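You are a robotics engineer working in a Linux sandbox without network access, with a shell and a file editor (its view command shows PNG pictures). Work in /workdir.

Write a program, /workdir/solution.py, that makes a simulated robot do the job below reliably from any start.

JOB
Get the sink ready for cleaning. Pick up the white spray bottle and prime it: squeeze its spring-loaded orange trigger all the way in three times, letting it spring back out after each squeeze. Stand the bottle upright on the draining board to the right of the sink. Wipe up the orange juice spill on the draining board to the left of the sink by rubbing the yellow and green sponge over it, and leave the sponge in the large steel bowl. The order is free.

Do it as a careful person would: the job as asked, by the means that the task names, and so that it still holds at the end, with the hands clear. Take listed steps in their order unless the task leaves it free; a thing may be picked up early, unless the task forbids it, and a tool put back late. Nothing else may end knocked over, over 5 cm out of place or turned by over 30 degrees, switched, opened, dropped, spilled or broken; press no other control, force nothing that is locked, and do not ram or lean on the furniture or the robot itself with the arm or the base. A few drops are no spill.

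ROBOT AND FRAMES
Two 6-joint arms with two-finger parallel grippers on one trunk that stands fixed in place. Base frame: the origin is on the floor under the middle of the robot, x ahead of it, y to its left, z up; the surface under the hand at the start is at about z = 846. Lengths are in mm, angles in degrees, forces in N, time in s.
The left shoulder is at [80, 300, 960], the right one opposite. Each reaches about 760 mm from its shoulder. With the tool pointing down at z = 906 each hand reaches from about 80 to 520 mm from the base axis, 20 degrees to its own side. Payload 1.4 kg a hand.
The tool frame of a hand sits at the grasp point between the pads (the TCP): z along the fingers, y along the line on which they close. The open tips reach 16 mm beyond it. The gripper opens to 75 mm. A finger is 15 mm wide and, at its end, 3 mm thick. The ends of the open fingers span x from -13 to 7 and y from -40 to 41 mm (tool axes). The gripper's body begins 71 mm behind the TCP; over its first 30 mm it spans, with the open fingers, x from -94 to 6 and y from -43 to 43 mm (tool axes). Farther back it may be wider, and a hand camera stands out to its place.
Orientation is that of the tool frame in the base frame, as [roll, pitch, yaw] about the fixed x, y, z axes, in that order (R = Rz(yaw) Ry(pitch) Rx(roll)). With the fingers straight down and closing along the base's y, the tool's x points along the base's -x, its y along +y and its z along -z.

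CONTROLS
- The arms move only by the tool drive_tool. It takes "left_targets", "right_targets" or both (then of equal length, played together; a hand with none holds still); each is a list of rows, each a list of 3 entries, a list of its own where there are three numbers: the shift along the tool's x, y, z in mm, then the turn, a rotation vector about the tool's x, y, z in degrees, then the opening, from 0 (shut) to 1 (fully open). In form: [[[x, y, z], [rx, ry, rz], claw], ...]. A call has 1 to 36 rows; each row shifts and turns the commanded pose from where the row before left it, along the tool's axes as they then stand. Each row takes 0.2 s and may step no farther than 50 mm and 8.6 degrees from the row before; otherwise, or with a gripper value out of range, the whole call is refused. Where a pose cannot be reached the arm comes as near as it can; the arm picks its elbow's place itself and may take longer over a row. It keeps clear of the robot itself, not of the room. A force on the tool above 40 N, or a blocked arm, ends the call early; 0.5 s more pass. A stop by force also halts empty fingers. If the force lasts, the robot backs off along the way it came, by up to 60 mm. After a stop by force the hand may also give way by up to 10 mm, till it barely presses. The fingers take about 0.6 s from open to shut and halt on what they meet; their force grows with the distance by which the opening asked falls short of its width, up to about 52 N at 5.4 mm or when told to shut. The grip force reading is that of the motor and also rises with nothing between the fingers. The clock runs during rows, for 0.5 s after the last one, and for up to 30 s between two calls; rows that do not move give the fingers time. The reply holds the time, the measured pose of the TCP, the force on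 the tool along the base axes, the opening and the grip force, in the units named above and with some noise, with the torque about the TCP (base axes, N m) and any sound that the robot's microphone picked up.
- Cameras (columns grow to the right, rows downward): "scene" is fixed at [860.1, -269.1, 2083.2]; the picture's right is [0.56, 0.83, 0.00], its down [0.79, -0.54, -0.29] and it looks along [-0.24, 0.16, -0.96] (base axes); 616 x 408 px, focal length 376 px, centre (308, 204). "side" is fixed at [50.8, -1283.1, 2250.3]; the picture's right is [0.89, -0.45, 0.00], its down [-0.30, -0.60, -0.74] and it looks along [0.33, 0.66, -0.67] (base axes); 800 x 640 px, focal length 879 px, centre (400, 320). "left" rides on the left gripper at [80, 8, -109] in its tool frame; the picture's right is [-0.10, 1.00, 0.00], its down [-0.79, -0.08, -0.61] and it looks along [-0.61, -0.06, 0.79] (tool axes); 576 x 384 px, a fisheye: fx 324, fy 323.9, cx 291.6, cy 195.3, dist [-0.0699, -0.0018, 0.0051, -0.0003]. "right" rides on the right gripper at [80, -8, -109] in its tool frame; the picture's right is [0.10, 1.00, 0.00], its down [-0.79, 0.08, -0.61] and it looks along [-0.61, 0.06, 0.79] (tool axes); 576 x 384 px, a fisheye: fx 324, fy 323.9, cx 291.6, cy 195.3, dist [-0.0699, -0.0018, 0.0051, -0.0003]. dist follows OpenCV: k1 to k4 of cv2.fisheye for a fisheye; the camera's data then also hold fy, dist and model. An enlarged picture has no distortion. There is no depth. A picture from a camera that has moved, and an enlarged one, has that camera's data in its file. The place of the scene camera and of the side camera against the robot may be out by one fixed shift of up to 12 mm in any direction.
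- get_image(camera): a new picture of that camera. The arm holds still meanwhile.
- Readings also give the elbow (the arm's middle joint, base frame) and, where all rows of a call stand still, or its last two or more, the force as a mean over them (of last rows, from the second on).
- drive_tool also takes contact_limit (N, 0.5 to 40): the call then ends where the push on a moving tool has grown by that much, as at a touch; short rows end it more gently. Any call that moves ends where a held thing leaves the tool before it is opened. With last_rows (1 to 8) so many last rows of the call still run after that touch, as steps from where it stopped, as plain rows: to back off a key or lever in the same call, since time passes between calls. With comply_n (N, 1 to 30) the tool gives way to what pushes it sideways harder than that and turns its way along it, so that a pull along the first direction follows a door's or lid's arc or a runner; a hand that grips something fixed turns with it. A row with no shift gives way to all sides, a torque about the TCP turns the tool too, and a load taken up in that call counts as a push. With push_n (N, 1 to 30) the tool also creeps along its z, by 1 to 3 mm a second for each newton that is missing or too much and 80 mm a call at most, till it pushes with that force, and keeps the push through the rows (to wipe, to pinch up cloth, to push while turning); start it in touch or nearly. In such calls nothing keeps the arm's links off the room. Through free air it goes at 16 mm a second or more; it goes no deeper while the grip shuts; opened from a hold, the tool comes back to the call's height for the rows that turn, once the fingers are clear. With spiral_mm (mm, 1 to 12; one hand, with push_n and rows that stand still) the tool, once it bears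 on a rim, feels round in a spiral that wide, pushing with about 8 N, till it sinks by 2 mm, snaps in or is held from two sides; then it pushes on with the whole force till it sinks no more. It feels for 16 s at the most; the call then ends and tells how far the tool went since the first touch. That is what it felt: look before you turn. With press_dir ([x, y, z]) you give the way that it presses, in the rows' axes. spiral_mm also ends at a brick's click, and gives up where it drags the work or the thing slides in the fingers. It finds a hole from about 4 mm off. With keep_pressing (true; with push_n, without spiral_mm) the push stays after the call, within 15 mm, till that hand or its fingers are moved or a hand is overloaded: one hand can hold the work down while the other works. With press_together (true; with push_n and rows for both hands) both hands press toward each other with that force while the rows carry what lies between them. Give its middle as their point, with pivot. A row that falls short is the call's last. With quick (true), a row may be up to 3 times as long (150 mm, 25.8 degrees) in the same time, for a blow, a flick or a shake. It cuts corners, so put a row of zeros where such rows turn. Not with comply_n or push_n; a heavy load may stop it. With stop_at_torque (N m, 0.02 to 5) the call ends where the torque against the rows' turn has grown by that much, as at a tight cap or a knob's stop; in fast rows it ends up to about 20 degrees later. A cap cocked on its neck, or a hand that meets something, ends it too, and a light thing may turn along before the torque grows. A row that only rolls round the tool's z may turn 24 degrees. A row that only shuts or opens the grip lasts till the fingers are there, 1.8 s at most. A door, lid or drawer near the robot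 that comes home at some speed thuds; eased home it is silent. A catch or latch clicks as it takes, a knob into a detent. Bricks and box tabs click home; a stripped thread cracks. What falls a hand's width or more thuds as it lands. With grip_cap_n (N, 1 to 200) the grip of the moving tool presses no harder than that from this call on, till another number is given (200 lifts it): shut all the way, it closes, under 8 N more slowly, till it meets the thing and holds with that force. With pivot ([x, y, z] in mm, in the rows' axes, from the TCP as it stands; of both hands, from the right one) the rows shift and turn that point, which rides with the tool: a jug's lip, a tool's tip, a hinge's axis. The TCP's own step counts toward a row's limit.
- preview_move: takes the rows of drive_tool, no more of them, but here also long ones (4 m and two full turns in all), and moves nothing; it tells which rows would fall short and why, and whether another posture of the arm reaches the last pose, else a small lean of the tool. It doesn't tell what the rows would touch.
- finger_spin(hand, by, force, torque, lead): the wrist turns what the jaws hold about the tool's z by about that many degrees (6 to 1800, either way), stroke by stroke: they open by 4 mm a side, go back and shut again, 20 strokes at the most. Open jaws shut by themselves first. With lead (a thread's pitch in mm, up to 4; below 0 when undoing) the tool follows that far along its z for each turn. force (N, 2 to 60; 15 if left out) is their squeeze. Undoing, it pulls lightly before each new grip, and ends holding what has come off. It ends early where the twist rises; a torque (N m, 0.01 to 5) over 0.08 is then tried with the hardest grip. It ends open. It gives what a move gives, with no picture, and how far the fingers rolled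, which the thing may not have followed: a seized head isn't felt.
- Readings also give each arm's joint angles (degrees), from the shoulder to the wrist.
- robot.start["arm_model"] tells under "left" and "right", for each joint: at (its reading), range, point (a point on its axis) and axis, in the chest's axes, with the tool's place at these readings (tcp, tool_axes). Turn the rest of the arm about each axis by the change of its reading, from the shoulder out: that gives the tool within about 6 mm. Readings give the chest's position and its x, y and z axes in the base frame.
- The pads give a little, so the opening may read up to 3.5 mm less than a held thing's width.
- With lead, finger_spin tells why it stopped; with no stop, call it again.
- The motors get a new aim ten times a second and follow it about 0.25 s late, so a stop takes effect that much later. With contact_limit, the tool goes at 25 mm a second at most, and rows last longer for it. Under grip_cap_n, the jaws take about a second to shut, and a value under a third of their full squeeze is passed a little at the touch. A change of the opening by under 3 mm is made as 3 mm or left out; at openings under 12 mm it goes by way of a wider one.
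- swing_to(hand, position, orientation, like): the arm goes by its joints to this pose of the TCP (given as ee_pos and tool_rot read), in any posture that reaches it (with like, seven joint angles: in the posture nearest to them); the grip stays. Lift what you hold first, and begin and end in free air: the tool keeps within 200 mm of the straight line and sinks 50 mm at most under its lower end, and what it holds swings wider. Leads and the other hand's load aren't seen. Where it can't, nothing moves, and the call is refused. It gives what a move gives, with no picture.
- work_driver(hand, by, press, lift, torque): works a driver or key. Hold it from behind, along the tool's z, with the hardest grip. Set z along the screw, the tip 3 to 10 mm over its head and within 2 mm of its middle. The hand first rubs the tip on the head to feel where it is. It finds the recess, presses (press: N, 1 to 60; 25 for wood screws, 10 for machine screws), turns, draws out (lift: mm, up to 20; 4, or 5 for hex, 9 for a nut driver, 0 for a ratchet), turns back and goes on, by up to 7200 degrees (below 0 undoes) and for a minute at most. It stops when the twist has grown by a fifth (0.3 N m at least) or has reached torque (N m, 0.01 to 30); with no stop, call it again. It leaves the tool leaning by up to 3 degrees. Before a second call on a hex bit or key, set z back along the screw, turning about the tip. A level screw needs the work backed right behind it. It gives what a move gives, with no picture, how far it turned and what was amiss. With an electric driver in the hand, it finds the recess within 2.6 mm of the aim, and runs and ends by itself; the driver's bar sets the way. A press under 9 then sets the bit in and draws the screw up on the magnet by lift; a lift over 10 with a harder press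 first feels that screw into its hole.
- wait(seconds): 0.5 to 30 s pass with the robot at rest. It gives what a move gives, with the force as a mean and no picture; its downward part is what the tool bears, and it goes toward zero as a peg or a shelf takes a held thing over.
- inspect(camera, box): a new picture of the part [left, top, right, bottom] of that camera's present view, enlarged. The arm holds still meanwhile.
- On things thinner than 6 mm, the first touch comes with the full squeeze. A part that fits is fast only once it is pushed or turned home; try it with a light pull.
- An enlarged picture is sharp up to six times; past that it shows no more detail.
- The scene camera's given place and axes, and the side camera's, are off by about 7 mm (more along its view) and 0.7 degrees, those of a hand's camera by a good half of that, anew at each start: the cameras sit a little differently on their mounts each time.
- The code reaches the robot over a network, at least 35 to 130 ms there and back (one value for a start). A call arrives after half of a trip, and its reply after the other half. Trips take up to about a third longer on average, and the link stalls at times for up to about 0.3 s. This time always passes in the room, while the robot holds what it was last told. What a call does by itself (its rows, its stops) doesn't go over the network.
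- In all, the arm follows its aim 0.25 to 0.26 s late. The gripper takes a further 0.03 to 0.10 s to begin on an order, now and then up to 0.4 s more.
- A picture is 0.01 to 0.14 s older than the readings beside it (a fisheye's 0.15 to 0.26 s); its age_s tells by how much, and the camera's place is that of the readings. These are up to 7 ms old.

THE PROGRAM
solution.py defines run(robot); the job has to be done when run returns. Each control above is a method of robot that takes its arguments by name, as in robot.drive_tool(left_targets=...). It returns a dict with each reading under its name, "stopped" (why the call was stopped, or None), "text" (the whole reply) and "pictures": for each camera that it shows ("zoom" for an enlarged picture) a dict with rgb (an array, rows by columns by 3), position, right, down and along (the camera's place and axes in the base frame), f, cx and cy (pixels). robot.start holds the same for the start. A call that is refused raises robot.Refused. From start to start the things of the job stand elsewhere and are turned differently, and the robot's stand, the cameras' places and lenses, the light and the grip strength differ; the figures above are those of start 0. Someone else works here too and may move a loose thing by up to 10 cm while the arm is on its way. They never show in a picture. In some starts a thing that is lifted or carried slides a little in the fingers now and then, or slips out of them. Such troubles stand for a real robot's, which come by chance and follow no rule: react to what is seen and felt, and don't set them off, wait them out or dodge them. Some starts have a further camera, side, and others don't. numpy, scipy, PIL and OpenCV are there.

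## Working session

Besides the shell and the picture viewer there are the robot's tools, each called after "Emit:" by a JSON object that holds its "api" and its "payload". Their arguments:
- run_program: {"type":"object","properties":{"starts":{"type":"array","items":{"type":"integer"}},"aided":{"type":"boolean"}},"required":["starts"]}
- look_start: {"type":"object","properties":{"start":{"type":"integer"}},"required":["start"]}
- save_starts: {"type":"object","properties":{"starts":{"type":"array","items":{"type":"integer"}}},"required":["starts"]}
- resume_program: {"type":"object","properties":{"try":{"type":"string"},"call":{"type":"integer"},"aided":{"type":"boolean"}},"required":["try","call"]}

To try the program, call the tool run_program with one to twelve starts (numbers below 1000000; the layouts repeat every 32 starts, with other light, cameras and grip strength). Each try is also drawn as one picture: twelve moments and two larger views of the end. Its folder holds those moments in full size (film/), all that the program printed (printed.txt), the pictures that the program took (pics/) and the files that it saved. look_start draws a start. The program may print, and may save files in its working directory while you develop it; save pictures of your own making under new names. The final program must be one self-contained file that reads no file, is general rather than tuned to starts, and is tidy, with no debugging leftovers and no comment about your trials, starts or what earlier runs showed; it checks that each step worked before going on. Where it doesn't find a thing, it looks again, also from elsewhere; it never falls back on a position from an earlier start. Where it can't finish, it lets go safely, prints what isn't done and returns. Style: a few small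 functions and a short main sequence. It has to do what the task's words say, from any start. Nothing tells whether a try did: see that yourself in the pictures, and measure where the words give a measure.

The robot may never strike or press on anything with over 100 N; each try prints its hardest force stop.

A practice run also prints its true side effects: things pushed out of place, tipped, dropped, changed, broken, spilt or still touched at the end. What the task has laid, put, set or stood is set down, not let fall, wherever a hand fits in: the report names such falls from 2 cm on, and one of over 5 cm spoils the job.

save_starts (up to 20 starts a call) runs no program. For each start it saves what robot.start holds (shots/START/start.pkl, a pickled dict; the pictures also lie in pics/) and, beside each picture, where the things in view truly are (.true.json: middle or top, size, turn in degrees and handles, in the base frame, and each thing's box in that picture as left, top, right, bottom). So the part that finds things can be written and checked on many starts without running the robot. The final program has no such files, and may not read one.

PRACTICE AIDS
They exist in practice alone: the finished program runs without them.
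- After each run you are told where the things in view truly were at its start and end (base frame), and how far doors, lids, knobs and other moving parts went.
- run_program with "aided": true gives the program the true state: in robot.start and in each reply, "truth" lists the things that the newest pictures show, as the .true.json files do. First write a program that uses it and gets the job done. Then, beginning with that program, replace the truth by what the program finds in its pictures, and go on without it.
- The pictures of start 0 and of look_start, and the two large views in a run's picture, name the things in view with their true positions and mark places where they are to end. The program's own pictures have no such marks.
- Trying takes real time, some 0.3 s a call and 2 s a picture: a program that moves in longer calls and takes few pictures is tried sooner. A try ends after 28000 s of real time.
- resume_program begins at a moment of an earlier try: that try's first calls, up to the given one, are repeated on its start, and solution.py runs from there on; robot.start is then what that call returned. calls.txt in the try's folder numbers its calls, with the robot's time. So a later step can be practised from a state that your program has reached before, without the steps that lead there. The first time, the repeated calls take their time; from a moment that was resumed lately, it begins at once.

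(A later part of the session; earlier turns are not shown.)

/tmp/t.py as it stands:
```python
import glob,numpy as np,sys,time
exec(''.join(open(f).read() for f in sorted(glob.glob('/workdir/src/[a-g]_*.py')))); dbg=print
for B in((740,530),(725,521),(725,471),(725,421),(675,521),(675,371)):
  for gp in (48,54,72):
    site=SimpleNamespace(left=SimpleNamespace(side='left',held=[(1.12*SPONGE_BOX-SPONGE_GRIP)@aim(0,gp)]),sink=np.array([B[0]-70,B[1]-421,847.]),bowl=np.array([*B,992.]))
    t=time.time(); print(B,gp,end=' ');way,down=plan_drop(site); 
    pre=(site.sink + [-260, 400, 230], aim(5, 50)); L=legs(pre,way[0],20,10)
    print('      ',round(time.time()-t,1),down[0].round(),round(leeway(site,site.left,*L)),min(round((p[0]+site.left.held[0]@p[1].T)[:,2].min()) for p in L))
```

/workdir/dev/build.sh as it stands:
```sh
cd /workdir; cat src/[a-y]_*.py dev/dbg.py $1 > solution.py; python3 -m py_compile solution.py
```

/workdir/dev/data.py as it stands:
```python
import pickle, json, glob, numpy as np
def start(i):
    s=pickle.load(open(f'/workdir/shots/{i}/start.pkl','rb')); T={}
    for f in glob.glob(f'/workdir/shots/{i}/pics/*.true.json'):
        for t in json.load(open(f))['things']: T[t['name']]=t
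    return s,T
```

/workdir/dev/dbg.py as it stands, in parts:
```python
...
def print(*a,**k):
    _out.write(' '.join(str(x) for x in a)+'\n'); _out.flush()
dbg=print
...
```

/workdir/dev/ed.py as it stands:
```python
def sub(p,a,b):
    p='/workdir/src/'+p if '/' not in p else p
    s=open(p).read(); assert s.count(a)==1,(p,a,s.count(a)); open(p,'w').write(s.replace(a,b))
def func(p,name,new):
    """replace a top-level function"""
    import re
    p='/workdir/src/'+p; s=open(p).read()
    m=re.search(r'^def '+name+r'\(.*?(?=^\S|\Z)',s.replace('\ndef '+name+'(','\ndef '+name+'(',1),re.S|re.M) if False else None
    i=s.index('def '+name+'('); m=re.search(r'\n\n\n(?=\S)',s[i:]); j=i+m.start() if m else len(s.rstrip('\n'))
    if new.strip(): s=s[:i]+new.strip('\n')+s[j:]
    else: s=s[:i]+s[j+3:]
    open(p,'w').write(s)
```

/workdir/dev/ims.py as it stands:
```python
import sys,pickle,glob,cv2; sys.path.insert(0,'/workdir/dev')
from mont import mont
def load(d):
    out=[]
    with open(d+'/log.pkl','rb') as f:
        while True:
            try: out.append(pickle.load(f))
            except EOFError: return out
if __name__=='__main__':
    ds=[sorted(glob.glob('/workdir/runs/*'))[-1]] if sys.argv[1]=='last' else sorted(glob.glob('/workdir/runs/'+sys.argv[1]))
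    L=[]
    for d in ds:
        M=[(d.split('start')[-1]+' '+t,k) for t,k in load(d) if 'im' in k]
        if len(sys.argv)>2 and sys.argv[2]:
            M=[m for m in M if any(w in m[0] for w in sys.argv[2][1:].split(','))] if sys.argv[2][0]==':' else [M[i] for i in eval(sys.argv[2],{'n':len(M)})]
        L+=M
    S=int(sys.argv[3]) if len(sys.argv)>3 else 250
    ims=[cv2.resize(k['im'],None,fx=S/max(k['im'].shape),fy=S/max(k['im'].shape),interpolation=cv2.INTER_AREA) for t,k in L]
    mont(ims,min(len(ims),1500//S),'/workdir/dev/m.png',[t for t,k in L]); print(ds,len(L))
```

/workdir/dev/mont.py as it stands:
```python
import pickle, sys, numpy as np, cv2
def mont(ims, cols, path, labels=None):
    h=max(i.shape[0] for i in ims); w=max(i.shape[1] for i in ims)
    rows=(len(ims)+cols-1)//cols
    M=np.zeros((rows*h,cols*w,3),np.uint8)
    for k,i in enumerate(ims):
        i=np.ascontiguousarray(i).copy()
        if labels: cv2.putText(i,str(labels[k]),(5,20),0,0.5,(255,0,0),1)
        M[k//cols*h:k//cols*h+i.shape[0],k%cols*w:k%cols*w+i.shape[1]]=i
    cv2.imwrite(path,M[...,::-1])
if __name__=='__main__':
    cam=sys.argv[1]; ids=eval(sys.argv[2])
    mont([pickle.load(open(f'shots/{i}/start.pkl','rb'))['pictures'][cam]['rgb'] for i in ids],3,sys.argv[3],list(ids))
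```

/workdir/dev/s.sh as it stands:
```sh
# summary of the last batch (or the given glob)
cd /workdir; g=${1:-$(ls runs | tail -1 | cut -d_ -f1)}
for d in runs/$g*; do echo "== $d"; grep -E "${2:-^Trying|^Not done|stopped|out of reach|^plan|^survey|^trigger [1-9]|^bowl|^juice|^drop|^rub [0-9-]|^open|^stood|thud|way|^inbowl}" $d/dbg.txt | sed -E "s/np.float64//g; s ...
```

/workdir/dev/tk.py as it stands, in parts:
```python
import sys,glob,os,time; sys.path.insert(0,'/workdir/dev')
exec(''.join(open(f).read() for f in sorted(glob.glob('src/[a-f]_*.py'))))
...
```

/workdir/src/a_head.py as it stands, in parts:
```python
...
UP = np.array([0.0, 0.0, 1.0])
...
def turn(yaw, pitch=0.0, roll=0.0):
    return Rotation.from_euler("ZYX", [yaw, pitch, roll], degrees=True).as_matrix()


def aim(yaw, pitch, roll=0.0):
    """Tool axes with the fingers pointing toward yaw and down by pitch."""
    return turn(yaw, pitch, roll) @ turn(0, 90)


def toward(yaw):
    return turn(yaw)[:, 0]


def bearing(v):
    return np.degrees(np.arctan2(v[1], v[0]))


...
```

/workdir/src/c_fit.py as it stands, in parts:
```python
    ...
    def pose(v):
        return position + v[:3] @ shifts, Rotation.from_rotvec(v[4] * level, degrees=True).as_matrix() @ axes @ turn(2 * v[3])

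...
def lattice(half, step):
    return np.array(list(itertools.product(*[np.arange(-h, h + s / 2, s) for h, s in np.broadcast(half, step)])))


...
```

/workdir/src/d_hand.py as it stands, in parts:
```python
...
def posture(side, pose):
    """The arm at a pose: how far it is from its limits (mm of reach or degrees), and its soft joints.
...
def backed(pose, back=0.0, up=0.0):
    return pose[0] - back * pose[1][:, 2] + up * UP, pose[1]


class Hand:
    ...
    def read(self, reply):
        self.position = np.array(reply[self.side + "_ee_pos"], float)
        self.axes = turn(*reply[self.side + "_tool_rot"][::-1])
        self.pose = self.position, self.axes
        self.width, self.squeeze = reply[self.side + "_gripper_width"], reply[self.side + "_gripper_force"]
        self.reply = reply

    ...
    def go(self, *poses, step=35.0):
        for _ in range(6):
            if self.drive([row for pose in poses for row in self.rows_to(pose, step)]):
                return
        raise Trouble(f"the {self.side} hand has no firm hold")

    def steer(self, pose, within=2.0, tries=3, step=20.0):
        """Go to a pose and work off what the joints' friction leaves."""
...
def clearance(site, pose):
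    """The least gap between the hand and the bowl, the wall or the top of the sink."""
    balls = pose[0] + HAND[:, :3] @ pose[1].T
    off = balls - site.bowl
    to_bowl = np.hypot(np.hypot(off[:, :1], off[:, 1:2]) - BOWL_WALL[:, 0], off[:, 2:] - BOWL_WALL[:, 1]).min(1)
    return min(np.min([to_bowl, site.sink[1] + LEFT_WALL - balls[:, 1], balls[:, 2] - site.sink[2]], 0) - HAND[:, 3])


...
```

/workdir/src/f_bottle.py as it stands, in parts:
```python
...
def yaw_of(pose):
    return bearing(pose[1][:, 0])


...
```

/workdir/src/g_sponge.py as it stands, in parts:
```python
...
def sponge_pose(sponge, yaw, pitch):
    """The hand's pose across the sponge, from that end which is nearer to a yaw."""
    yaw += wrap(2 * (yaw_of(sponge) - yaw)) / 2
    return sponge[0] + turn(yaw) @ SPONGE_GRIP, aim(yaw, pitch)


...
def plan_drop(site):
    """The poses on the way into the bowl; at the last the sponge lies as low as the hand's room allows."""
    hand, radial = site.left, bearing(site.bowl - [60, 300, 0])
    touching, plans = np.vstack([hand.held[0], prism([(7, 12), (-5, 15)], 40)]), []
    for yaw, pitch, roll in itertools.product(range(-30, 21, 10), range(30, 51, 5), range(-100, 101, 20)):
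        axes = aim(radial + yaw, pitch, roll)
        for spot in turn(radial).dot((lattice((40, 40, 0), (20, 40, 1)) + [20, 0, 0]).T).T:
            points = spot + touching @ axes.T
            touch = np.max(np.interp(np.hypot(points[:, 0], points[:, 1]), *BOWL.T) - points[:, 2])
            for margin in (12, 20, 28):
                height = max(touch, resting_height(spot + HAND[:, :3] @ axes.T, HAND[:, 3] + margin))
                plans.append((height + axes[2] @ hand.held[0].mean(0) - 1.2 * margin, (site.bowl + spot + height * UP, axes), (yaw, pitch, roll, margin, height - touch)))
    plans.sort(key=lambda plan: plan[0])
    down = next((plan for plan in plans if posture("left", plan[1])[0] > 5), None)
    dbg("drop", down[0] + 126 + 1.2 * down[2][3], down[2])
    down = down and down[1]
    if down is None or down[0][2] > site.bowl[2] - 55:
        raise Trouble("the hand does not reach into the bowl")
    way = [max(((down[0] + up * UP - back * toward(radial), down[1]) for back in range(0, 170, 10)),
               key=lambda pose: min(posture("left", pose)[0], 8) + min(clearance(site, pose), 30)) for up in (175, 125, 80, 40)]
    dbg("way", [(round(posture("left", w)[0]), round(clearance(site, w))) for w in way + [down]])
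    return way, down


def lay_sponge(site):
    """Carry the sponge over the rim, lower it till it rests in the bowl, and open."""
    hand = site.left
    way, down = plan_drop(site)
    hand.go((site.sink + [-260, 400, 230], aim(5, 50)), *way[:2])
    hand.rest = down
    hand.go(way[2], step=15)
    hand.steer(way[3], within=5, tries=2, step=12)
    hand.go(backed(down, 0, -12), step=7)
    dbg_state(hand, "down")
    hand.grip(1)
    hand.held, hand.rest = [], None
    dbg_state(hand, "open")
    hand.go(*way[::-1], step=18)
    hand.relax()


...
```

```bash
cd /workdir; python3 - <<'E'
import sys; sys.path.insert(0,'/workdir/dev')
from ed import *
g='g_sponge.py'
sub(g,'turn(radial).dot((lattice((40, 40, 0), (20, 40, 1)) + [20, 0, 0]).T).T','(lattice((45, 40, 0), (10, 40, 1)) + [15, 0, 0]) @ turn(radial).T')
sub(g,'(12, 20, 28)','(8, 16, 26)')
sub(g,'posture("left", plan[1])[0] > 5','posture("left", plan[1])[0] > 3')
sub(g,'site.bowl[2] - 55','site.bowl[2] - 30')
sub(g,'min(posture("left", pose)[0], 8) + min(clearance(site, pose), 30)','5 * min(posture("left", pose)[0], 5) + min(clearance(site, pose), 30)')
sub(g,'''    hand.go(way[2], step=15)
    hand.steer(way[3], within=5, tries=2, step=12)
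    hand.go(backed(down, 0, -12), step=7)
''','''    for pose in (*way[2:], down, backed(down, 0, -12)):
        hand.go(pose, step=10)
''')
E
sh dev/build.sh;python3 /tmp/t.py | sed -E 's/np.float64//g; s/([0-9]\.[0-9])[0-9]+/\1/g' | paste - - -
```

```text
(740, 530) 48 drop 37.3 (-30, 30, 60, 8, (4.5))	way [(8, 88), (6, 53), (4, 28), (42, 15), (6, 8)]	       2.2 [753. 492. 909.] 8 1041
(740, 530) 54 drop 38.3 (-30, 30, 60, 8, (6.9))	way [(8, 88), (6, 53), (4, 28), (42, 15), (6, 8)]	       2.2 [753. 492. 909.] 8 1038
(740, 530) 72 drop 40.1 (-10, 45, 100, 8, (5.7))	way [(9, 81), (9, 41), (9, 29), (9, 14), (4, 8)]	       2.6 [708. 561. 917.] 9 1032
(725, 521) 48 drop 33.5 (10, 35, -80, 16, (0.4))	way [(7, 92), (14, 53), (13, 33), (6, 23), (5, 16)]	       1.8 [744. 527. 908.] 7 1026
(725, 521) 54 drop 34.1 (10, 35, -80, 16, (3.4))	way [(7, 92), (14, 53), (13, 33), (6, 23), (5, 16)]	       2.3 [744. 527. 908.] 7 1029
(725, 521) 72 drop 31.7 (-30, 30, 60, 16, (0.0))	way [(11, 84), (7, 55), (5, 31), (7, 24), (5, 17)]	       1.7 [757. 489. 900.] 11 1024
(725, 471) 48 drop 39.1 (-30, 30, 60, 26, (0.0))	way [(8, 99), (6, 69), (5, 44), (8, 33), (7, 28)]	       1.8 [764. 440. 911.] 8 1042
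(725, 471) 54 drop 36.8 (-30, 30, 60, 26, (0.0))	way [(10, 95), (8, 66), (6, 42), (8, 32), (7, 26)]	       2.0 [764. 440. 908.] 10 1037
(725, 471) 72 drop 23.2 (-20, 40, 80, 16, (0.0))	way [(6, 77), (13, 48), (12, 32), (6, 24), (5, 17)]	       2.2 [744. 476. 896.] 6 1026
(725, 421) 48 drop 33.0 (10, 35, -80, 26, (0.0))	way [(12, 99), (9, 67), (8, 54), (10, 33), (10, 27)]	       2.1 [764. 428. 908.] 12 1026
(725, 421) 54 drop 30.6 (10, 35, -80, 26, (0.0))	way [(13, 96), (10, 65), (9, 52), (11, 32), (10, 26)]	       2.0 [764. 428. 905.] 13 1026
(725, 421) 72 drop 27.0 (10, 40, -80, 26, (3.8))	way [(13, 91), (11, 57), (11, 41), (5, 32), (5, 26)]	       2.4 [755. 426. 900.] 13 1028
(675, 521) 48 drop 32.5 (-30, 40, 40, 26, (0.0))	way [(10, 94), (13, 55), (7, 32), (12, 27), (5, 27)]	       2.5 [707. 490. 906.] 10 1043
(675, 521) 54 drop 30.6 (-10, 35, 80, 26, (0.0))	way [(7, 94), (13, 76), (11, 58), (23, 36), (32, 26)]	       2.8 [713. 535. 905.] 7 1026
(675, 521) 72 drop 23.9 (-20, 45, 80, 26, (0.0))	way [(12, 91), (13, 60), (5, 52), (10, 36), (11, 26)]	       3.2 [703. 531. 898.] 12 1026
(675, 371) 48 drop 27.6 (-10, 45, -60, 26, (0.0))	way [(8, 76), (11, 73), (14, 41), (11, 30), (13, 29)]	       3.1 [705. 374. 903.] 8 1026
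(675, 371) 54 drop 24.3 (-10, 45, -60, 26, (0.0))	way [(10, 76), (13, 72), (7, 43), (12, 29), (14, 27)]	       2.7 [705. 374. 899.] 10 1026
(675, 371) 72 drop 19.8 (0, 50, -60, 26, (0.0))	way [(11, 86), (5, 77), (8, 42), (4, 32), (7, 29)]	       2.7 [705. 374. 892.] 11 1026
```

```bash
cd /workdir; python3 - <<'E'
import sys; sys.path.insert(0,'/workdir/dev')
from ed import *
g='g_sponge.py'
sub(g,'''    way = [max(((down[0] + up * UP - back * toward(radial), down[1]) for back in range(0, 170, 10)),
               key=lambda pose: 5 * min(posture("left", pose)[0], 5) + min(clearance(site, pose), 30)) for up in (175, 125, 80, 40)]
''','''
    def merit(pose):
        return 5 * min(posture("left", pose)[0], 5) + min(clearance(site, pose), 30) - 0.15 * np.linalg.norm((pose[0] - down[0])[:2])

    way = [max(((down[0] + up * UP - back * toward(radial), down[1]) for back in range(0, 170, 5)), key=merit) for up in (175, 125, 80, 40)]
''')
E
sh dev/build.sh; cat > dev/r.sh <<'E'
cd /workdir; g=$1
sh dev/s.sh $g '^Trying|^Not done|^plan|^juice [1-9]|^rub \(|^drop|^inbowl|stopped|out of reach|^trigger|^patch [0-8]|^sponge way' 120 | grep -vE "^trigger (20|-0|0) " | sed -E 's/approached as far as the arm can//; s/ \(1 is at the shoulder\)//; s/ mm2.*//' | uniq | tr '\n' '|' | sed 's/== /\n/g'; echo
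grep -E "^(down|open)" runs/$g*/dbg.txt | sed -E "s/bottle.*sponge//; s/\.0//g; s/runs.[0-9]*_//; s/dbg.txt//; s/(\[[^]]*\]) +(\[[^]]*\]) \[[^]]*\]/\1 \2/" | paste - - | sed -E 's/\tstart[0-9]+\/:open \[[^]]*\]/ open/'
E
```

```text
(no output)
```

Emit:
{"api": "run_program", "payload": {"starts": [8,12,13,16,26,27], "aided": true}}

```text
start 8: the program ran to its end; ended at 278 s after 167 calls; force stops 0; side effects: none; picture: runs/020_start8/film.png
truly, at the start (base frame, mm): spray bottle middle [620.0, 104.0, 832.0], turned 28.0 degrees; spray bottle trigger middle [587.0, 87.0, 922.0], turned to -0.0 degrees (shut 0.0, open 20.0); right draining board top [655.0, -285.0, 846.0], turned -90.0 degrees; sponge middle [467.0, 526.0, 863.0]; large steel bowl middle [725.0, 521.0, 919.0], turned -90.0 degrees; black cupboard door middle [371.0, 381.0, 473.0], turned to 0.0 degrees (shut 0.0, open 92.0); white cupboard door middle [371.0, -161.0, 473.0], turned to 0.0 degrees (shut 0.0, open 110.0)
truly, at the end (base frame, mm): spray bottle middle [571.0, -256.0, 981.0], turned -180.0 degrees; spray bottle trigger middle [608.0, -256.0, 1072.0], turned to -0.0 degrees (shut 0.0, open 20.0); right draining board top [655.0, -285.0, 846.0], turned -90.0 degrees; sponge middle [767.0, 510.0, 867.0]; large steel bowl middle [725.0, 520.0, 919.0], turned -90.0 degrees; stop cock middle [253.0, 702.0, 1160.0], turned to 90.0 degrees (shut 0.0, open 90.0)
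truly, parts that move: spray bottle trigger turns from 0 (shut) to 20 (open) degrees: -0 at the start, -0 to 20 on the way, -0 at the end; black cupboard door turns from 0 (shut) to 92 (open) degrees: 0 at the start, 0 to 0 on the way, 0 at the end; white cupboard door turns from 0 (shut) to 110 (open) degrees: 0 at the start, 0 to 0 on the way, 0 at the end; stop cock turns from 0 (shut) to 90 (open) degrees: 90 at the start, 90 to 90 on the way, 90 at the end; tap lever turns from 0 (shut) to 90 (open) degrees: 0 at the start, 0 to 0 on the way, 0 at the end; socket switch turns from -9 (shut) to 9 (open) degrees: -9 at the start, -9 to -9 on the way, -9 at the end

start 12: the program ran to its end; ended at 259 s after 171 calls; force stops 0; side effects: none; picture: runs/020_start12/film.png
truly, at the start (base frame, mm): spray bottle middle [569.0, 69.0, 832.0], turned -109.0 degrees; spray bottle trigger middle [581.0, 104.0, 922.0], turned to -0.0 degrees (shut 0.0, open 20.0); right draining board top [655.0, -335.0, 846.0], turned -90.0 degrees; sponge middle [453.0, 561.0, 863.0]; large steel bowl middle [725.0, 471.0, 919.0], turned -90.0 degrees; black cupboard door middle [371.0, 331.0, 473.0], turned to 0.0 degrees (shut 0.0, open 92.0); white cupboard door middle [371.0, -211.0, 473.0], turned to 0.0 degrees (shut 0.0, open 110.0)
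truly, at the end (base frame, mm): spray bottle middle [574.0, -336.0, 981.0], turned -180.0 degrees; spray bottle trigger middle [611.0, -336.0, 1072.0], turned to -0.0 degrees (shut 0.0, open 20.0); right draining board top [655.0, -335.0, 846.0], turned -90.0 degrees; sponge middle [794.0, 436.0, 876.0]; large steel bowl middle [738.0, 477.0, 919.0], turned -98.0 degrees; stop cock middle [253.0, 652.0, 1160.0], turned to 90.0 degrees (shut 0.0, open 90.0)
truly, parts that move: spray bottle trigger turns from 0 (shut) to 20 (open) degrees: -0 at the start, -0 to 20 on the way, -0 at the end; black cupboard door turns from 0 (shut) to 92 (open) degrees: 0 at the start, 0 to 0 on the way, 0 at the end; white cupboard door turns from 0 (shut) to 110 (open) degrees: 0 at the start, 0 to 0 on the way, 0 at the end; stop cock turns from 0 (shut) to 90 (open) degrees: 90 at the start, 90 to 90 on the way, 90 at the end; tap lever turns from 0 (shut) to 90 (open) degrees: 0 at the start, 0 to 0 on the way, 0 at the end; socket switch turns from -9 (shut) to 9 (open) degrees: -9 at the start, -9 to -9 on the way, -9 at the end

start 13: the program ran to its end; ended at 295 s after 167 calls; force stops 0; side effects: none; picture: runs/020_start13/film.png
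truly, at the start (base frame, mm): spray bottle middle [629.0, 137.0, 832.0], turned 32.0 degrees; spray bottle trigger middle [598.0, 117.0, 922.0], turned to -0.0 degrees (shut 0.0, open 20.0); right draining board top [655.0, -335.0, 846.0], turned -90.0 degrees; sponge middle [432.0, 515.0, 863.0]; large steel bowl middle [725.0, 471.0, 919.0], turned -90.0 degrees; black cupboard door middle [371.0, 331.0, 473.0], turned to 0.0 degrees (shut 0.0, open 92.0); white cupboard door middle [371.0, -211.0, 473.0], turned to 0.0 degrees (shut 0.0, open 110.0)
truly, at the end (base frame, mm): spray bottle middle [596.0, -328.0, 981.0], turned 179.0 degrees; spray bottle trigger middle [632.0, -329.0, 1072.0], turned to -0.0 degrees (shut 0.0, open 20.0); right draining board top [655.0, -335.0, 846.0], turned -90.0 degrees; sponge middle [788.0, 447.0, 875.0]; large steel bowl middle [725.0, 471.0, 919.0], turned -90.0 degrees; stop cock middle [253.0, 652.0, 1160.0], turned to 90.0 degrees (shut 0.0, open 90.0)
truly, parts that move: spray bottle trigger turns from 0 (shut) to 20 (open) degrees: -0 at the start, -0 to 20 on the way, -0 at the end; black cupboard door turns from 0 (shut) to 92 (open) degrees: 0 at the start, 0 to 0 on the way, 0 at the end; white cupboard door turns from 0 (shut) to 110 (open) degrees: 0 at the start, 0 to 0 on the way, 0 at the end; stop cock turns from 0 (shut) to 90 (open) degrees: 90 at the start, 90 to 90 on the way, 90 at the end; tap lever turns from 0 (shut) to 90 (open) degrees: 0 at the start, 0 to 0 on the way, 0 at the end; socket switch turns from -9 (shut) to 9 (open) degrees: -9 at the start, -9 to -9 on the way, -9 at the end

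start 16: the program ran to its end; ended at 277 s after 166 calls; force stops 0; side effects: none; picture: runs/020_start16/film.png
truly, at the start (base frame, mm): spray bottle middle [602.0, 108.0, 832.0], turned -6.0 degrees; spray bottle trigger middle [565.0, 112.0, 922.0], turned to -0.0 degrees (shut 0.0, open 20.0); right draining board top [605.0, -285.0, 846.0], turned -90.0 degrees; sponge middle [398.0, 599.0, 863.0]; large steel bowl middle [675.0, 521.0, 919.0], turned -90.0 degrees; black cupboard door middle [321.0, 381.0, 473.0], turned to 0.0 degrees (shut 0.0, open 92.0); white cupboard door middle [321.0, -161.0, 473.0], turned to 0.0 degrees (shut 0.0, open 110.0)
truly, at the end (base frame, mm): spray bottle middle [527.0, -280.0, 981.0], turned -179.0 degrees; spray bottle trigger middle [563.0, -279.0, 1072.0], turned to -0.0 degrees (shut 0.0, open 20.0); right draining board top [605.0, -285.0, 846.0], turned -90.0 degrees; sponge middle [730.0, 540.0, 872.0]; large steel bowl middle [675.0, 521.0, 919.0], turned -90.0 degrees; stop cock middle [203.0, 702.0, 1160.0], turned to 90.0 degrees (shut 0.0, open 90.0)
truly, parts that move: spray bottle trigger turns from 0 (shut) to 20 (open) degrees: -0 at the start, -0 to 20 on the way, -0 at the end; black cupboard door turns from 0 (shut) to 92 (open) degrees: 0 at the start, 0 to 0 on the way, 0 at the end; white cupboard door turns from 0 (shut) to 110 (open) degrees: 0 at the start, 0 to 0 on the way, 0 at the end; stop cock turns from 0 (shut) to 90 (open) degrees: 90 at the start, 90 to 90 on the way, 90 at the end; tap lever turns from 0 (shut) to 90 (open) degrees: 0 at the start, 0 to 0 on the way, 0 at the end; socket switch turns from -9 (shut) to 9 (open) degrees: -9 at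 the start, -9 to -9 on the way, -9 at the end

start 26: the program ran to its end; ended at 267 s after 169 calls; force stops 0; side effects: none; picture: runs/020_start26/film.png
truly, at the start (base frame, mm): spray bottle middle [618.0, -67.0, 832.0], turned 101.0 degrees; spray bottle trigger middle [626.0, -103.0, 922.0], turned to -0.0 degrees (shut 0.0, open 20.0); right draining board top [605.0, -335.0, 846.0], turned -90.0 degrees; sponge middle [409.0, 555.0, 864.0]; large steel bowl middle [675.0, 471.0, 919.0], turned -90.0 degrees; black cupboard door middle [321.0, 331.0, 473.0], turned to 0.0 degrees (shut 0.0, open 92.0); white cupboard door middle [321.0, -211.0, 473.0], turned to 0.0 degrees (shut 0.0, open 110.0)
truly, at the end (base frame, mm): spray bottle middle [525.0, -331.0, 981.0], turned -179.0 degrees; spray bottle trigger middle [561.0, -331.0, 1072.0], turned to -0.0 degrees (shut 0.0, open 20.0); right draining board top [605.0, -335.0, 846.0], turned -90.0 degrees; sponge middle [721.0, 482.0, 869.0]; large steel bowl middle [675.0, 471.0, 919.0], turned -90.0 degrees; stop cock middle [203.0, 652.0, 1160.0], turned to 90.0 degrees (shut 0.0, open 90.0)
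truly, parts that move: spray bottle trigger turns from 0 (shut) to 20 (open) degrees: -0 at the start, -0 to 20 on the way, -0 at the end; black cupboard door turns from 0 (shut) to 92 (open) degrees: 0 at the start, 0 to 0 on the way, 0 at the end; white cupboard door turns from 0 (shut) to 110 (open) degrees: 0 at the start, 0 to 0 on the way, 0 at the end; stop cock turns from 0 (shut) to 90 (open) degrees: 90 at the start, 90 to 90 on the way, 90 at the end; tap lever turns from 0 (shut) to 90 (open) degrees: 0 at the start, 0 to 0 on the way, 0 at the end

start 27: the program ran to its end; ended at 485 s after 298 calls; force stops 0; side effects: sponge was laid on the spill, not wiped over it; picture: runs/020_start27/film.png
truly, at the start (base frame, mm): spray bottle middle [708.0, 28.0, 832.0], turned -4.0 degrees; spray bottle trigger middle [671.0, 31.0, 922.0], turned to -0.0 degrees (shut 0.0, open 20.0); right draining board top [655.0, -335.0, 846.0], turned -90.0 degrees; sponge middle [449.0, 552.0, 863.0]; large steel bowl middle [725.0, 471.0, 919.0], turned -90.0 degrees; black cupboard door middle [371.0, 331.0, 473.0], turned to 0.0 degrees (shut 0.0, open 92.0); white cupboard door middle [371.0, -211.0, 473.0], turned to 0.0 degrees (shut 0.0, open 110.0)
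truly, at the end (base frame, mm): spray bottle middle [564.0, -328.0, 981.0], turned -180.0 degrees; spray bottle trigger middle [601.0, -328.0, 1072.0], turned to -0.0 degrees (shut 0.0, open 20.0); right draining board top [655.0, -335.0, 846.0], turned -90.0 degrees; sponge middle [450.0, 558.0, 879.0]; large steel bowl middle [725.0, 471.0, 919.0], turned -90.0 degrees; stop cock middle [253.0, 652.0, 1160.0], turned to 90.0 degrees (shut 0.0, open 90.0)
truly, parts that move: spray bottle trigger turns from 0 (shut) to 20 (open) degrees: -0 at the start, -0 to 20 on the way, -0 at the end; black cupboard door turns from 0 (shut) to 92 (open) degrees: 0 at the start, 0 to 0 on the way, 0 at the end; white cupboard door turns from 0 (shut) to 110 (open) degrees: 0 at the start, 0 to 0 on the way, 0 at the end; stop cock turns from 0 (shut) to 90 (open) degrees: 90 at the start, 90 to 90 on the way, 90 at the end; tap lever turns from 0 (shut) to 90 (open) degrees: 0 at the start, 0 to 0 on the way, 0 at the end
```

```bash
cd /workdir; sh dev/r.sh 020; grep -A22 -m1 "^sponge way" runs/020_start27/dbg.txt | sed -E "s/np.float64//g; s/ +/ /g; s/bottle.*sponge//; s/; the comm.*//" | cut -c1-170;  python3 dev/ims.py '020_start27' ':sponge,gripped,landed' 185
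```

```text
runs/020_start12|plan right (0, 30) 36 21.5|plan right (0, 30) 36 24.2|sponge way ((338.2), 72) 2.0|juice 2348|juice 4052|rub (20, 0) -4.9|patch 64|Trying again: the bowl has been moved.|sponge way ((337.4), 72) 2.6|drop 38.5 (-20, 30, 60, 8, (6.8))|inbowl 7000|
runs/020_start13|plan left (180, 22) 96 17.4|plan left (180, 22) 96 16.8|plan right (-12, 22) 36 9.9|plan right (-12, 22) 36 11.0|sponge way ((102.2), 54) 13.5|juice 2356|juice 3876|rub (20, 0) 13.4|drop 36.8 (-30, 30, 60, 26, (0.0))|inbowl 10588|
runs/020_start16|plan left (180, 40) 90 40.5|plan left (180, 40) 90 60.5|plan right (-12, 35) 36 32.7|plan right (-12, 35) 36 32.4|sponge way ((349.9), 54) 15.0| l t219.3 ['stopped in row 2 (left hand): the held thing left the tool|juice 2720|juice 3760|rub (0, 0) 20.2|drop 30.6 (-10, 35, 80, 26, (0.0))|inbowl 7224|
runs/020_start26|plan left (22, 30) 24 10.9|plan left (12, 22) 12 17.3|plan right (0, 40) 36 39.5|plan right (0, 40) 36 46.6|sponge way ((66.2), 54) 15.0| l t212.2 ['stopped in row 2 (left hand): the held thing left the tool|juice 2552|juice 3604|rub (10, 0) 23.0|drop 29.1 (0, 45, 60, 26, (5.2))|inbowl 7056|
runs/020_start27|plan left (180, 8) 108 11.5|plan left (180, 8) 108 18.3|plan right (-22, 22) 36 11.1|plan right (-22, 22) 36 11.7|Trying again: the trigger did not go all the way in.|plan right (0, 35) 36 52.7|plan right (0, 35) 36 53.6|sponge way ((66.4), 54) 15.0|Trying again: the sponge did not come with the fingers.|sponge way ((57.2), 48) 13.2|Trying again: the sponge is not where it was.|sponge way ((59.0), 54) 15.0|Trying again: the sponge is not where it was.|sponge way ((59.7), 54) 15.0|Trying again: the sponge is not where it was.|sponge way ((46.2), 54) 15.0|Trying again: the sponge is not where it was.|Not done: wiping up the spill.|Not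 done: leaving the sponge in the bowl.|
runs/020_start8|plan left (168, 30) 96 35.2|plan left (180, 30) 96 25.1|plan right (-22, 22) 36 24.2|plan right (-12, 22) 36 10.3|sponge way ((95.9), 54) -3.0| l t219.9 ['stopped in row 2 (left hand): the held thing left the tool|juice 1152|juice 3892|rub (0, 0) 19.7|drop 34.1 (10, 35, -80, 16, (3.4))|inbowl 6640|
start12/:down [778.3 437.9 900.6] [789, 427, 884] bowl [[738, 479, 919], 0] open [796, 438, 876] bowl [[738, 478, 919], 0]
start13/:down [765.1 439.8 903.7] [785, 430, 895] bowl [[725, 471, 919], 0] open [788, 447, 875] bowl [[725, 471, 919], 0]
start16/:down [714.9 516.8 902.5] [736, 522, 893] bowl [[675, 521, 919], 0] open [730, 540, 872] bowl [[675, 521, 919], 0]
start26/:down [704.2 469.8 897.7] [723, 468, 885] bowl [[675, 471, 919], 0] open [721, 482, 869] bowl [[675, 471, 919], 0]
start8/:down [748.2 508.9 903.6] [758, 524, 901] bowl [[725, 521, 919], 0] open [768, 511, 867] bowl [[725, 521, 919], 0]
sponge way ((66.48024299542337), 54) 15.0
 l t306.1 n10 p[440. 495.6 962.9] e[63.3 52.8 -3. ] lag[-2.9 8.7 -8.3] [3.2 1.2 3. ] w74.9 g0.0 f[-1.7 -0.3 1.7] 
sponge left score 4725 [456.9 554.3 872.1] yaw 66.6 in tool [ 6.3 11.7 108.6] truth [449.0, 552.0, 863.0] None None
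 l t309.9 n5 p[449.4 512.9 919. ] e[63.7 52.3 -2.9] lag[-6.3 9.7 -9.6] [2.9 1.7 2.9] w74.9 g0.0 f[-0.5 -1.8 2.8] 
 l t310.6 n1 p[442.1 519.8 905.1] e[66.6 54.2 -0.1] lag[-4. 10.6 -3.4] [2.4 1.1 2.6] w74.9 g0.1 f[-2.2 -1.5 -0.3] 
 l t311.4 n1 p[443. 522.3 908.6] e[66.6 54. -0.3] lag[-4.1 10.3 -3.4] [2.4 1.1 2.8] w74.9 g0.0 f[-3.2 -1.4 -0.8] 
sponge left score 4299 [453.4 559.4 869.6] yaw 67.1 in tool [-8. 5.2 54. ] truth [449.0, 552.0, 863.0] None None
 l t315.2 n4 p[446. 545.7 881.3] e[67.7 54.1 0.8] lag[-2.2 10.8 -6.9] [1.8 1. 1.8] w74.9 g0.0 f[-3.8 -1.6 -0.2] 
 l t316.0 n1 p[448. 546.6 877.9] e[67.7 54.1 0.8] lag[-2.6 10.6 -5.7] [1.2 0.9 1.1] w74.9 g0.0 f[-3.2 -2.1 -0.5] 
 l t321.7 n2 p[448.8 546.6 878. ] e[67.7 54.1 0.7] lag[-3.4 10.6 -5.8] [1.3 0.9 1.2] w34.2 g0.3 f[-3.2 -2.1 1.1] {'grip_cap_n': 200} 
gripped [448.8 546.6 878. ]  [458.0, 560.0, 880.0] [898.0, 862.0, 861.0, 897.0] bowl [[725.0, 471.0, 919.0], 0]
 l t323.3 n5 p[439.3 525.5 938.8] e[66.9 55.1 0.1] lag[-3.1 10. 5.8] [ 2.1 -0.1 1.8] w34.2 g0.1 f[ 2.5 1.8 -1.4] 
Trying again: the sponge did not come with the fingers.
zoom 866 is not a number from 0 to 800
 l t325.3 n2 p[439.6 525.2 940.3] e[66.7 54.9 0. ] lag[-0.2 0.3 -1.5] [0.2 0.2 0.1] w74.9 g0.0 f[ 1.9 1.4 -0.5] {'grip_cap_n': 200} 
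 l t326.6 n4 p[ 420.9 484.4 1004.9] e[66.6 55. 0. ] lag[ 0.5 -1. -0.5] [0.3 0.1 0.1] w74.9 g0.1 f[ 0.1 1.2 -3.5] 
 l t327.6 n2 p[ 419.7 482.6 1046.4] e[65.6 54.3 -1.3] lag[ 1.7 0.8 -7. ] [1.3 0.8 1.4] w74.9 g0.0 f[-6.7 0.1 -5.7] 
 l t330.2 n10 p[ 282. 300.7 1045.8] e[ 2.4 58.8 2. ] lag[-2. -0.7 -5.8] [-2.4 1.2 -2. ] w74.9 g0.0 f[1.3 0.4 1.8] 
 r t331.9 n2 p[ 282. -300.4 1033.5] e[ 1.1 59.9 1.2] lag[0. 0. 0.1] [0. 0. 0.] w74.9 g0.0 f[ 1.5 -0.2 2.8] {'grip_cap_n': 200} 
 l t334.1 n8 p[ 389.4 454.7 1164. ] e[ 4.5 46.2 1.4] lag[ 4.6 3.3 -7.1] [-1.5 0.8 -1.4] w74.9 g0.0 f[-3.3 -3.8 -5.1] 
bowl [ 742.5 470.2 1005.1] [2.2 1. ] 0.55 [725.0, 471.0, 919.0]
levelled [736.2 467.3 991.9]
 l t339.1 n6 p[408. 488.5 998.1] e[ 6.8 71.6 1.5] lag[ 1. -0.5 -11.2] [-1.8 1.4 -1.5] w74.9 g0.1 f[-1.4 -0.6 0.2] 
['/workdir/runs/020_start27'] 20
```

View /workdir/dev/m.png

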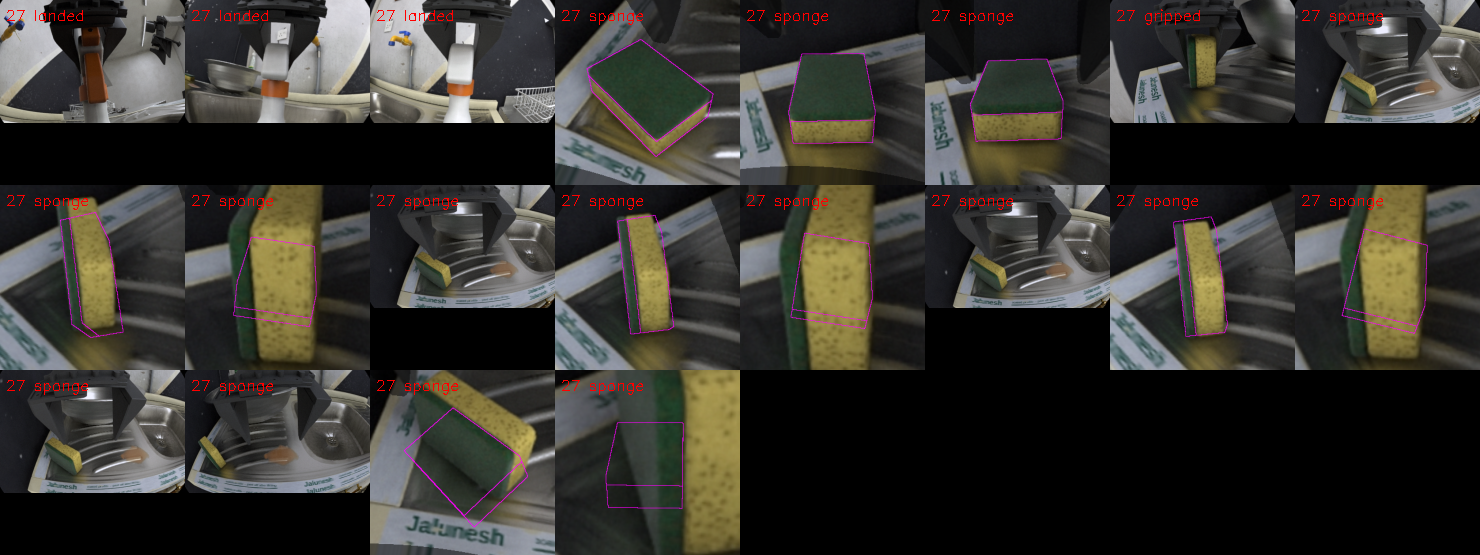

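```bash
cd /workdir; grep -B16 -m1 "^Trying" runs/020_start27/dbg.txt | sed -E "s/np.float64//g; s/ +/ /g; s/\{'name.*//; s/; the comm.*//" | cut -c1-150; grep -hE "^trigger (1|20)" runs/0{18,19,20}*/dbg.txt | awk '{print $2,$3}' | sort | uniq -c | awk '{printf "%s:%s ",$2,$3}'; python3 dev/ims.py '020_start27' ':pinch' 290; cat > /tmp/t.py <<'E'
import glob,numpy as np,sys,time
exec(''.join(open(f).read() for f in sorted(glob.glob('/workdir/src/[a-g]_*.py')))); dbg=print
sys.path.insert(0,'/workdir/dev'); from data import start
print()
for i in range(31):
    s,T=start(i); sp=T['sponge']; S=np.array(T['right draining board']['top'])+[0,385,0]; C=np.array(sp['corners']); e=max(C[1]-C[0],C[2]-C[1],key=np.linalg.norm)
    site=SimpleNamespace(sink=S,bowl=np.array(T['large steel bowl']['centre'])+[0,0,73]); sponge=(np.array(sp['centre'])+[0,0,4],turn(bearing(e)))
    o=[]
    for p in (48,54,60,72,84):
        def f(y):
            pose=sponge_pose(sponge,y,p); P=(pose, backed(pose, 35), backed(pose, 60, 25)); return round(min(posture('left',q)[0] for q in P)),round(min(clearance(site,q) for q in P))
        o.append(max((f(yaw_of(sponge)+k) for k in(0,180)),key=min))
    if min(o[1])<12: print(i,(sponge[0]-S).round(),round(yaw_of(sponge)%180),o)
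E
python3 /tmp/t.py
```

```text
 l t137.1 n12 p[ 490. 58.5 1031.2] e[-53.2 6.4 -0.2] lag[-1.4 -3.9 1.6] [-0.8 -0.4 0.2] w74.5 g0.1 f[-4.7 2.2 1.2] 
 l t138.1 n2 p[493.2 56.7 987.2] e[-53.3 5.8 0.2] lag[-4.6 -2.1 -4.4] [-0.7 0.2 -0.2] w74.5 g0.0 f[-0.8 0.8 3.2] 
sight left score 1220 [ 527.3 -61.9 1000.8] yaw 36.3 in tool [-25.4 -43.6 113.5] truth [535.0, -53.0, 898.0] -144.0 2
 l t142.1 n4 p[505.7 -3.8 990. ] e[-53.8 5.7 0.3] lag[-0.2 -1.3 -2.4] [ 0. 0.3 -0.3] w74.5 g0.2 f[-5.2 3.5 -0.1] 
sight left score 1267 [ 529.3 -62. 1000.8] yaw 37.6 in tool [-16.7 -15. 59.5] truth [535.0, -53.0, 898.0] -144.0 2
 l t146.1 n2 p[524.4 -27.9 987.7] e[-52.3 5.7 0.3] lag[-0.1 -1.4 -3.3] [-0.1 0.3 -0.3] w74.5 g0.0 f[-6.8 4.6 0.4] 
 l t146.8 n1 p[524.9 -28.4 983.6] e[-52.3 6. 0.1] lag[-0.6 -2.1 -1.8] [-0.1 0.2 -0.4] w74.5 g0.0 f[-0.3 0.2 0.7] 
sight left score 1030 [ 532.3 -63.6 1002.4] yaw 42.2 in tool [-22.1 -15.3 30.1] truth [535.0, -53.0, 898.0] -144.0 2
 l t150.4 n2 p[540.3 -45.7 980.8] e[-48.4 6.4 -0.1] lag[ 1.1 -5.3 -0.1] [ 0.5 -0.1 -0.1] w74.5 g0.0 f[-5.1 6.1 -1.3] 
 l t151.1 n1 p[541.1 -46.9 980.4] e[-48. 6.6 -0.3] lag[ 1.3 -7.5 2.4] [ 0.6 -0.6 0.2] w74.5 g0.1 f[-5.1 5.5 0.8] 
 l t151.9 n1 p[541.2 -47.2 980.7] e[-48. 6.6 -0.3] lag[ 1.5 -9.6 4.4] [ 0.8 -1.1 0.4] w74.5 g0.0 f[-5.4 7.9 -1.4] 
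trigger -0.0 74.5 
 l t155.1 n2 p[532.8 -59.6 982.3] e[-49.8 6.3 -0.9] lag[9.9 2.8 2.8] [ 2.6 -0.9 1. ] w31.5 g30.5 f[-7.4 6.3 0.9] {'grip_cap_n': 35} 
trigger -0.0 31.5 
 l t157.1 n2 p[544.3 -46. 981.2] e[-46.9 6.4 -1.4] lag[ -1.6 -10.8 3.9] [-0.3 -1. 1.5] w74.9 g0.0 f[-3.3 7.6 0.9] {'grip_cap_n': 200} 
 l t158.0 n2 p[544.3 -46. 981.2] e[-46.9 6.4 -1.4] lag[ -1.6 -10.8 3.9] [-0.3 -1. 1.5] w74.9 g0.0 f[-3.6 7.8 -0.5] 
Trying again: the trigger did not go all the way in.
20.0:46.4 20.0:47.1 20.0:48.3 20.0:48.6 20.0:48.8 20.0:48.9 20.0:49.0 20.0:49.4 20.0:49.6 20.0:50.0 20.0:50.2 20.0:50.5 20.0:51.0 20.0:51.2 20.0:51.4 20.0:51.5 20.0:51.9 20.0:52.0 20.0:52.1 20.0:52.2 20.0:52.4 20.0:52.5 20.0:52.7 20.0:52.8 20.0:53.0 20.0:53.2 ['/workdir/runs/020_start27'] 6

2 [-192.  496.   21.] 76 [(41, 5), (45, 5), (38, 3), (24, 2), (9, 4)]
3 [-192.  464.   21.] 73 [(37, 0), (40, -1), (35, 0), (25, -4), (14, -7)]
4 [-220.  506.   21.] 93 [(32, 5), (28, 7), (24, 9), (14, 10), (2, 12)]
5 [-209.  420.   21.] 86 [(28, 12), (26, 11), (23, 12), (17, 10), (8, 9)]
7 [-208.  517.   22.] 99 [(30, 2), (27, 9), (24, 9), (16, 15), (7, 2)]
8 [-188.  426.   21.] 98 [(15, -13), (14, -15), (12, -15), (6, -12), (-4, -10)]
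9 [-210.  499.   21.] 120 [(3, -9), (5, -20), (5, -2), (4, -13), (1, -2)]
11 [-195.  500.   21.] 103 [(8, -10), (10, -7), (12, -4), (13, -2), (12, 8)]
12 [-202.  511.   21.] 156 [(31, -15), (27, -8), (22, -4), (11, 7), (-7, 9)]
17 [-216.  435.   20.] 105 [(13, 6), (14, 7), (15, 10), (15, 11), (13, 16)]
21 [-212.  451.   21.] 126 [(-18, -8), (-12, -16), (-8, -3), (19, 7), (10, -2)]
26 [-196.  505.   22.] 67 [(46, 12), (51, 11), (43, 11), (27, 9), (9, 8)]
29 [-216.  498.   22.] 130 [(-30, -19), (-27, -12), (-25, -7), (-10, -17), (-1, -8)]
```

View /workdir/dev/m.png

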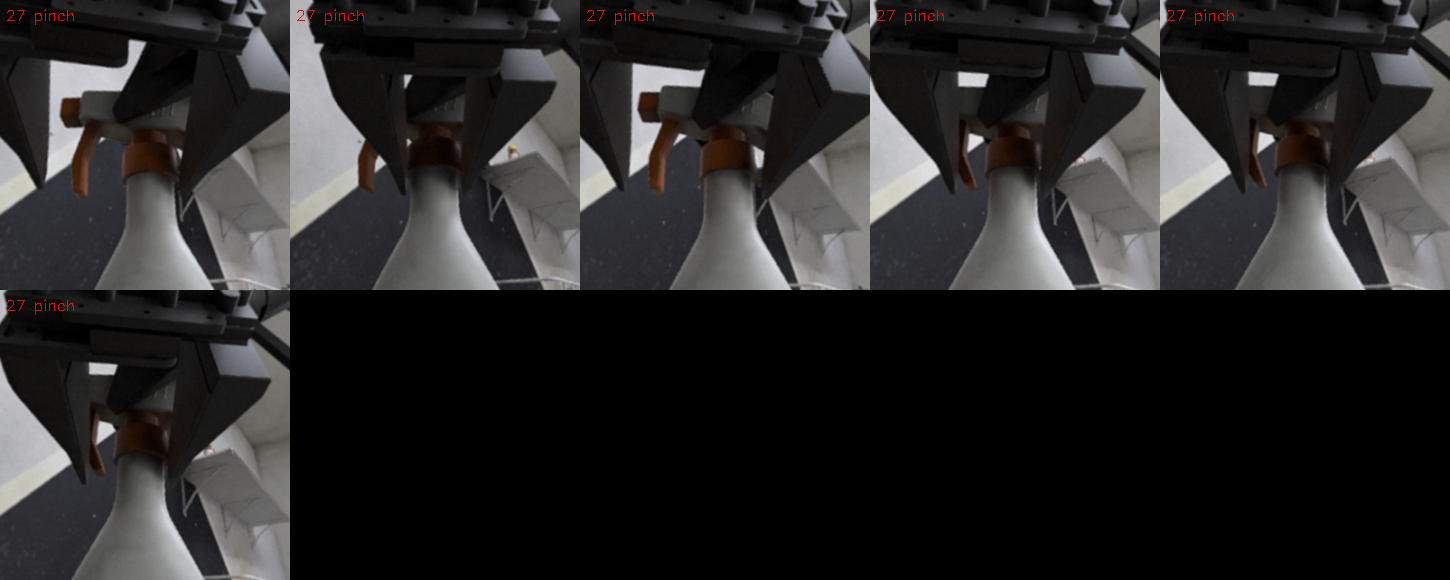

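```bash
cd /workdir; cat > /tmp/t.py <<'E'
import glob,numpy as np,sys,time
exec(''.join(open(f).read() for f in sorted(glob.glob('/workdir/src/[a-g]_*.py')))); dbg=print
sys.path.insert(0,'/workdir/dev'); from data import start
from multiprocessing import Pool
def job(i):
    s,T=start(i); sp=T['sponge']; S=np.array(T['right draining board']['top'])+[0,385,0]; C=np.array(sp['corners']); e=max(C[1]-C[0],C[2]-C[1],key=np.linalg.norm)
    site=SimpleNamespace(sink=S,bowl=np.array(T['large steel bowl']['centre'])+[0,0,73]); P=np.array(sp['centre'])+[0,0,4]; Y=bearing(e)
    R=[]
    for end,pitch,skew,lean,slide in itertools.product((0,180),(48,54,60,70,80,90,100,110),(0,-10,10),(0,-10,10),(-14,-28,0,14,28)):
        y=Y+end; pose=(P+turn(y)@[slide,0,9],turn(y+skew,0,lean)@aim(0,pitch)); Q=(pose,backed(pose,35),backed(pose,60,10))
        R.append((min(min(posture('left',q)[0] for q in Q)*2,min(clearance(site,q) for q in Q)),end,pitch,skew,lean,slide))
    best=lambda f:tuple(round(x) for x in max(r for r in R if f(r)))
    return i,round(Y%180),'std',best(lambda r:r[3:]==(0,0,-14) and r[2]<=60)[:3],'+slide',best(lambda r:r[3:5]==(0,0)),'+skew',best(lambda r:r[4]==0),'+lean',best(lambda r:r[3]==0),'all',best(lambda r:1)
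with Pool(2) as p:
    for r in p.map(job,[2,3,4,5,7,8,9,11,12,13,17,21,26,29]): print(*r)
E
python3 /tmp/t.py | sed 's/, /,/g'; python3 - <<'E'
import sys; sys.path.insert(0,'/workdir/dev')
from data import start
s,T=start(0); print(T['stop cock'])
E
```

```text
2 76 std (5,180,48) +slide (6,180,54,0,0,-28) +skew (8,180,54,-10,0,28) +lean (24,180,70,0,-10,-28) all (24,180,48,-10,-10,28)
3 73 std (0,180,48) +slide (3,180,48,0,0,-28) +skew (15,0,110,10,0,28) +lean (19,180,48,0,-10,-28) all (24,0,110,10,10,28)
4 93 std (7,0,60) +slide (14,0,60,0,0,28) +skew (19,0,54,-10,0,28) +lean (28,0,60,0,-10,14) all (35,0,48,-10,-10,14)
5 86 std (12,180,60) +slide (32,0,110,0,0,28) +skew (32,0,110,0,0,28) +lean (33,0,110,0,10,28) all (35,0,110,10,10,28)
7 99 std (6,0,60) +slide (15,0,60,0,0,14) +skew (21,0,60,-10,0,14) +lean (28,0,70,0,-10,-14) all (34,0,48,-10,-10,14)
8 98 std (-13,0,48) +slide (-4,0,80,0,0,28) +skew (5,180,110,-10,0,28) +lean (19,0,90,0,-10,28) all (25,0,100,10,-10,14)
9 120 std (-14,0,54) +slide (3,0,80,0,0,0) +skew (16,0,60,-10,0,28) +lean (16,0,90,0,-10,-28) all (30,0,60,-10,-10,14)
11 103 std (-7,0,60) +slide (11,0,80,0,0,0) +skew (11,0,80,0,0,0) +lean (22,0,90,0,-10,-28) all (24,0,54,-10,-10,28)
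12 156 std (-4,180,60) +slide (11,180,80,0,0,-14) +skew (21,180,48,10,0,28) +lean (31,180,80,0,10,-28) all (35,180,60,10,10,0)
13 101 std (15,0,60) +slide (32,0,70,0,0,28) +skew (34,0,70,-10,0,28) +lean (46,0,80,0,-10,0) all (48,0,60,-10,-10,28)
17 105 std (7,0,60) +slide (29,0,80,0,0,28) +skew (31,0,100,10,0,-28) +lean (46,0,80,0,-10,28) all (46,0,80,10,-10,28)
21 126 std (-15,0,60) +slide (21,0,90,0,0,28) +skew (30,0,80,-10,0,28) +lean (38,0,100,0,-10,0) all (42,0,90,-10,-10,0)
26 67 std (12,180,48) +slide (14,180,48,0,0,-28) +skew (15,180,54,10,0,-28) +lean (31,180,48,0,-10,-28) all (34,180,70,10,-10,-28)
29 130 std (-34,0,60) +slide (0,0,100,0,0,-28) +skew (6,0,80,-10,0,0) +lean (16,0,100,0,-10,-28) all (19,0,70,-10,-10,14)
{'name': 'stop cock', 'centre': [253.0, 602.0, 1160.0], 'handles': [[253.0, 599.0, 1160.0]], 'moves': 'turns', 'axis': [0.0, -1.0, 0.0], 'pivot': [253.0, 610.0, 1160.0], 'now': 90.0, 'shut_open': [0.0, 90.0]}
```

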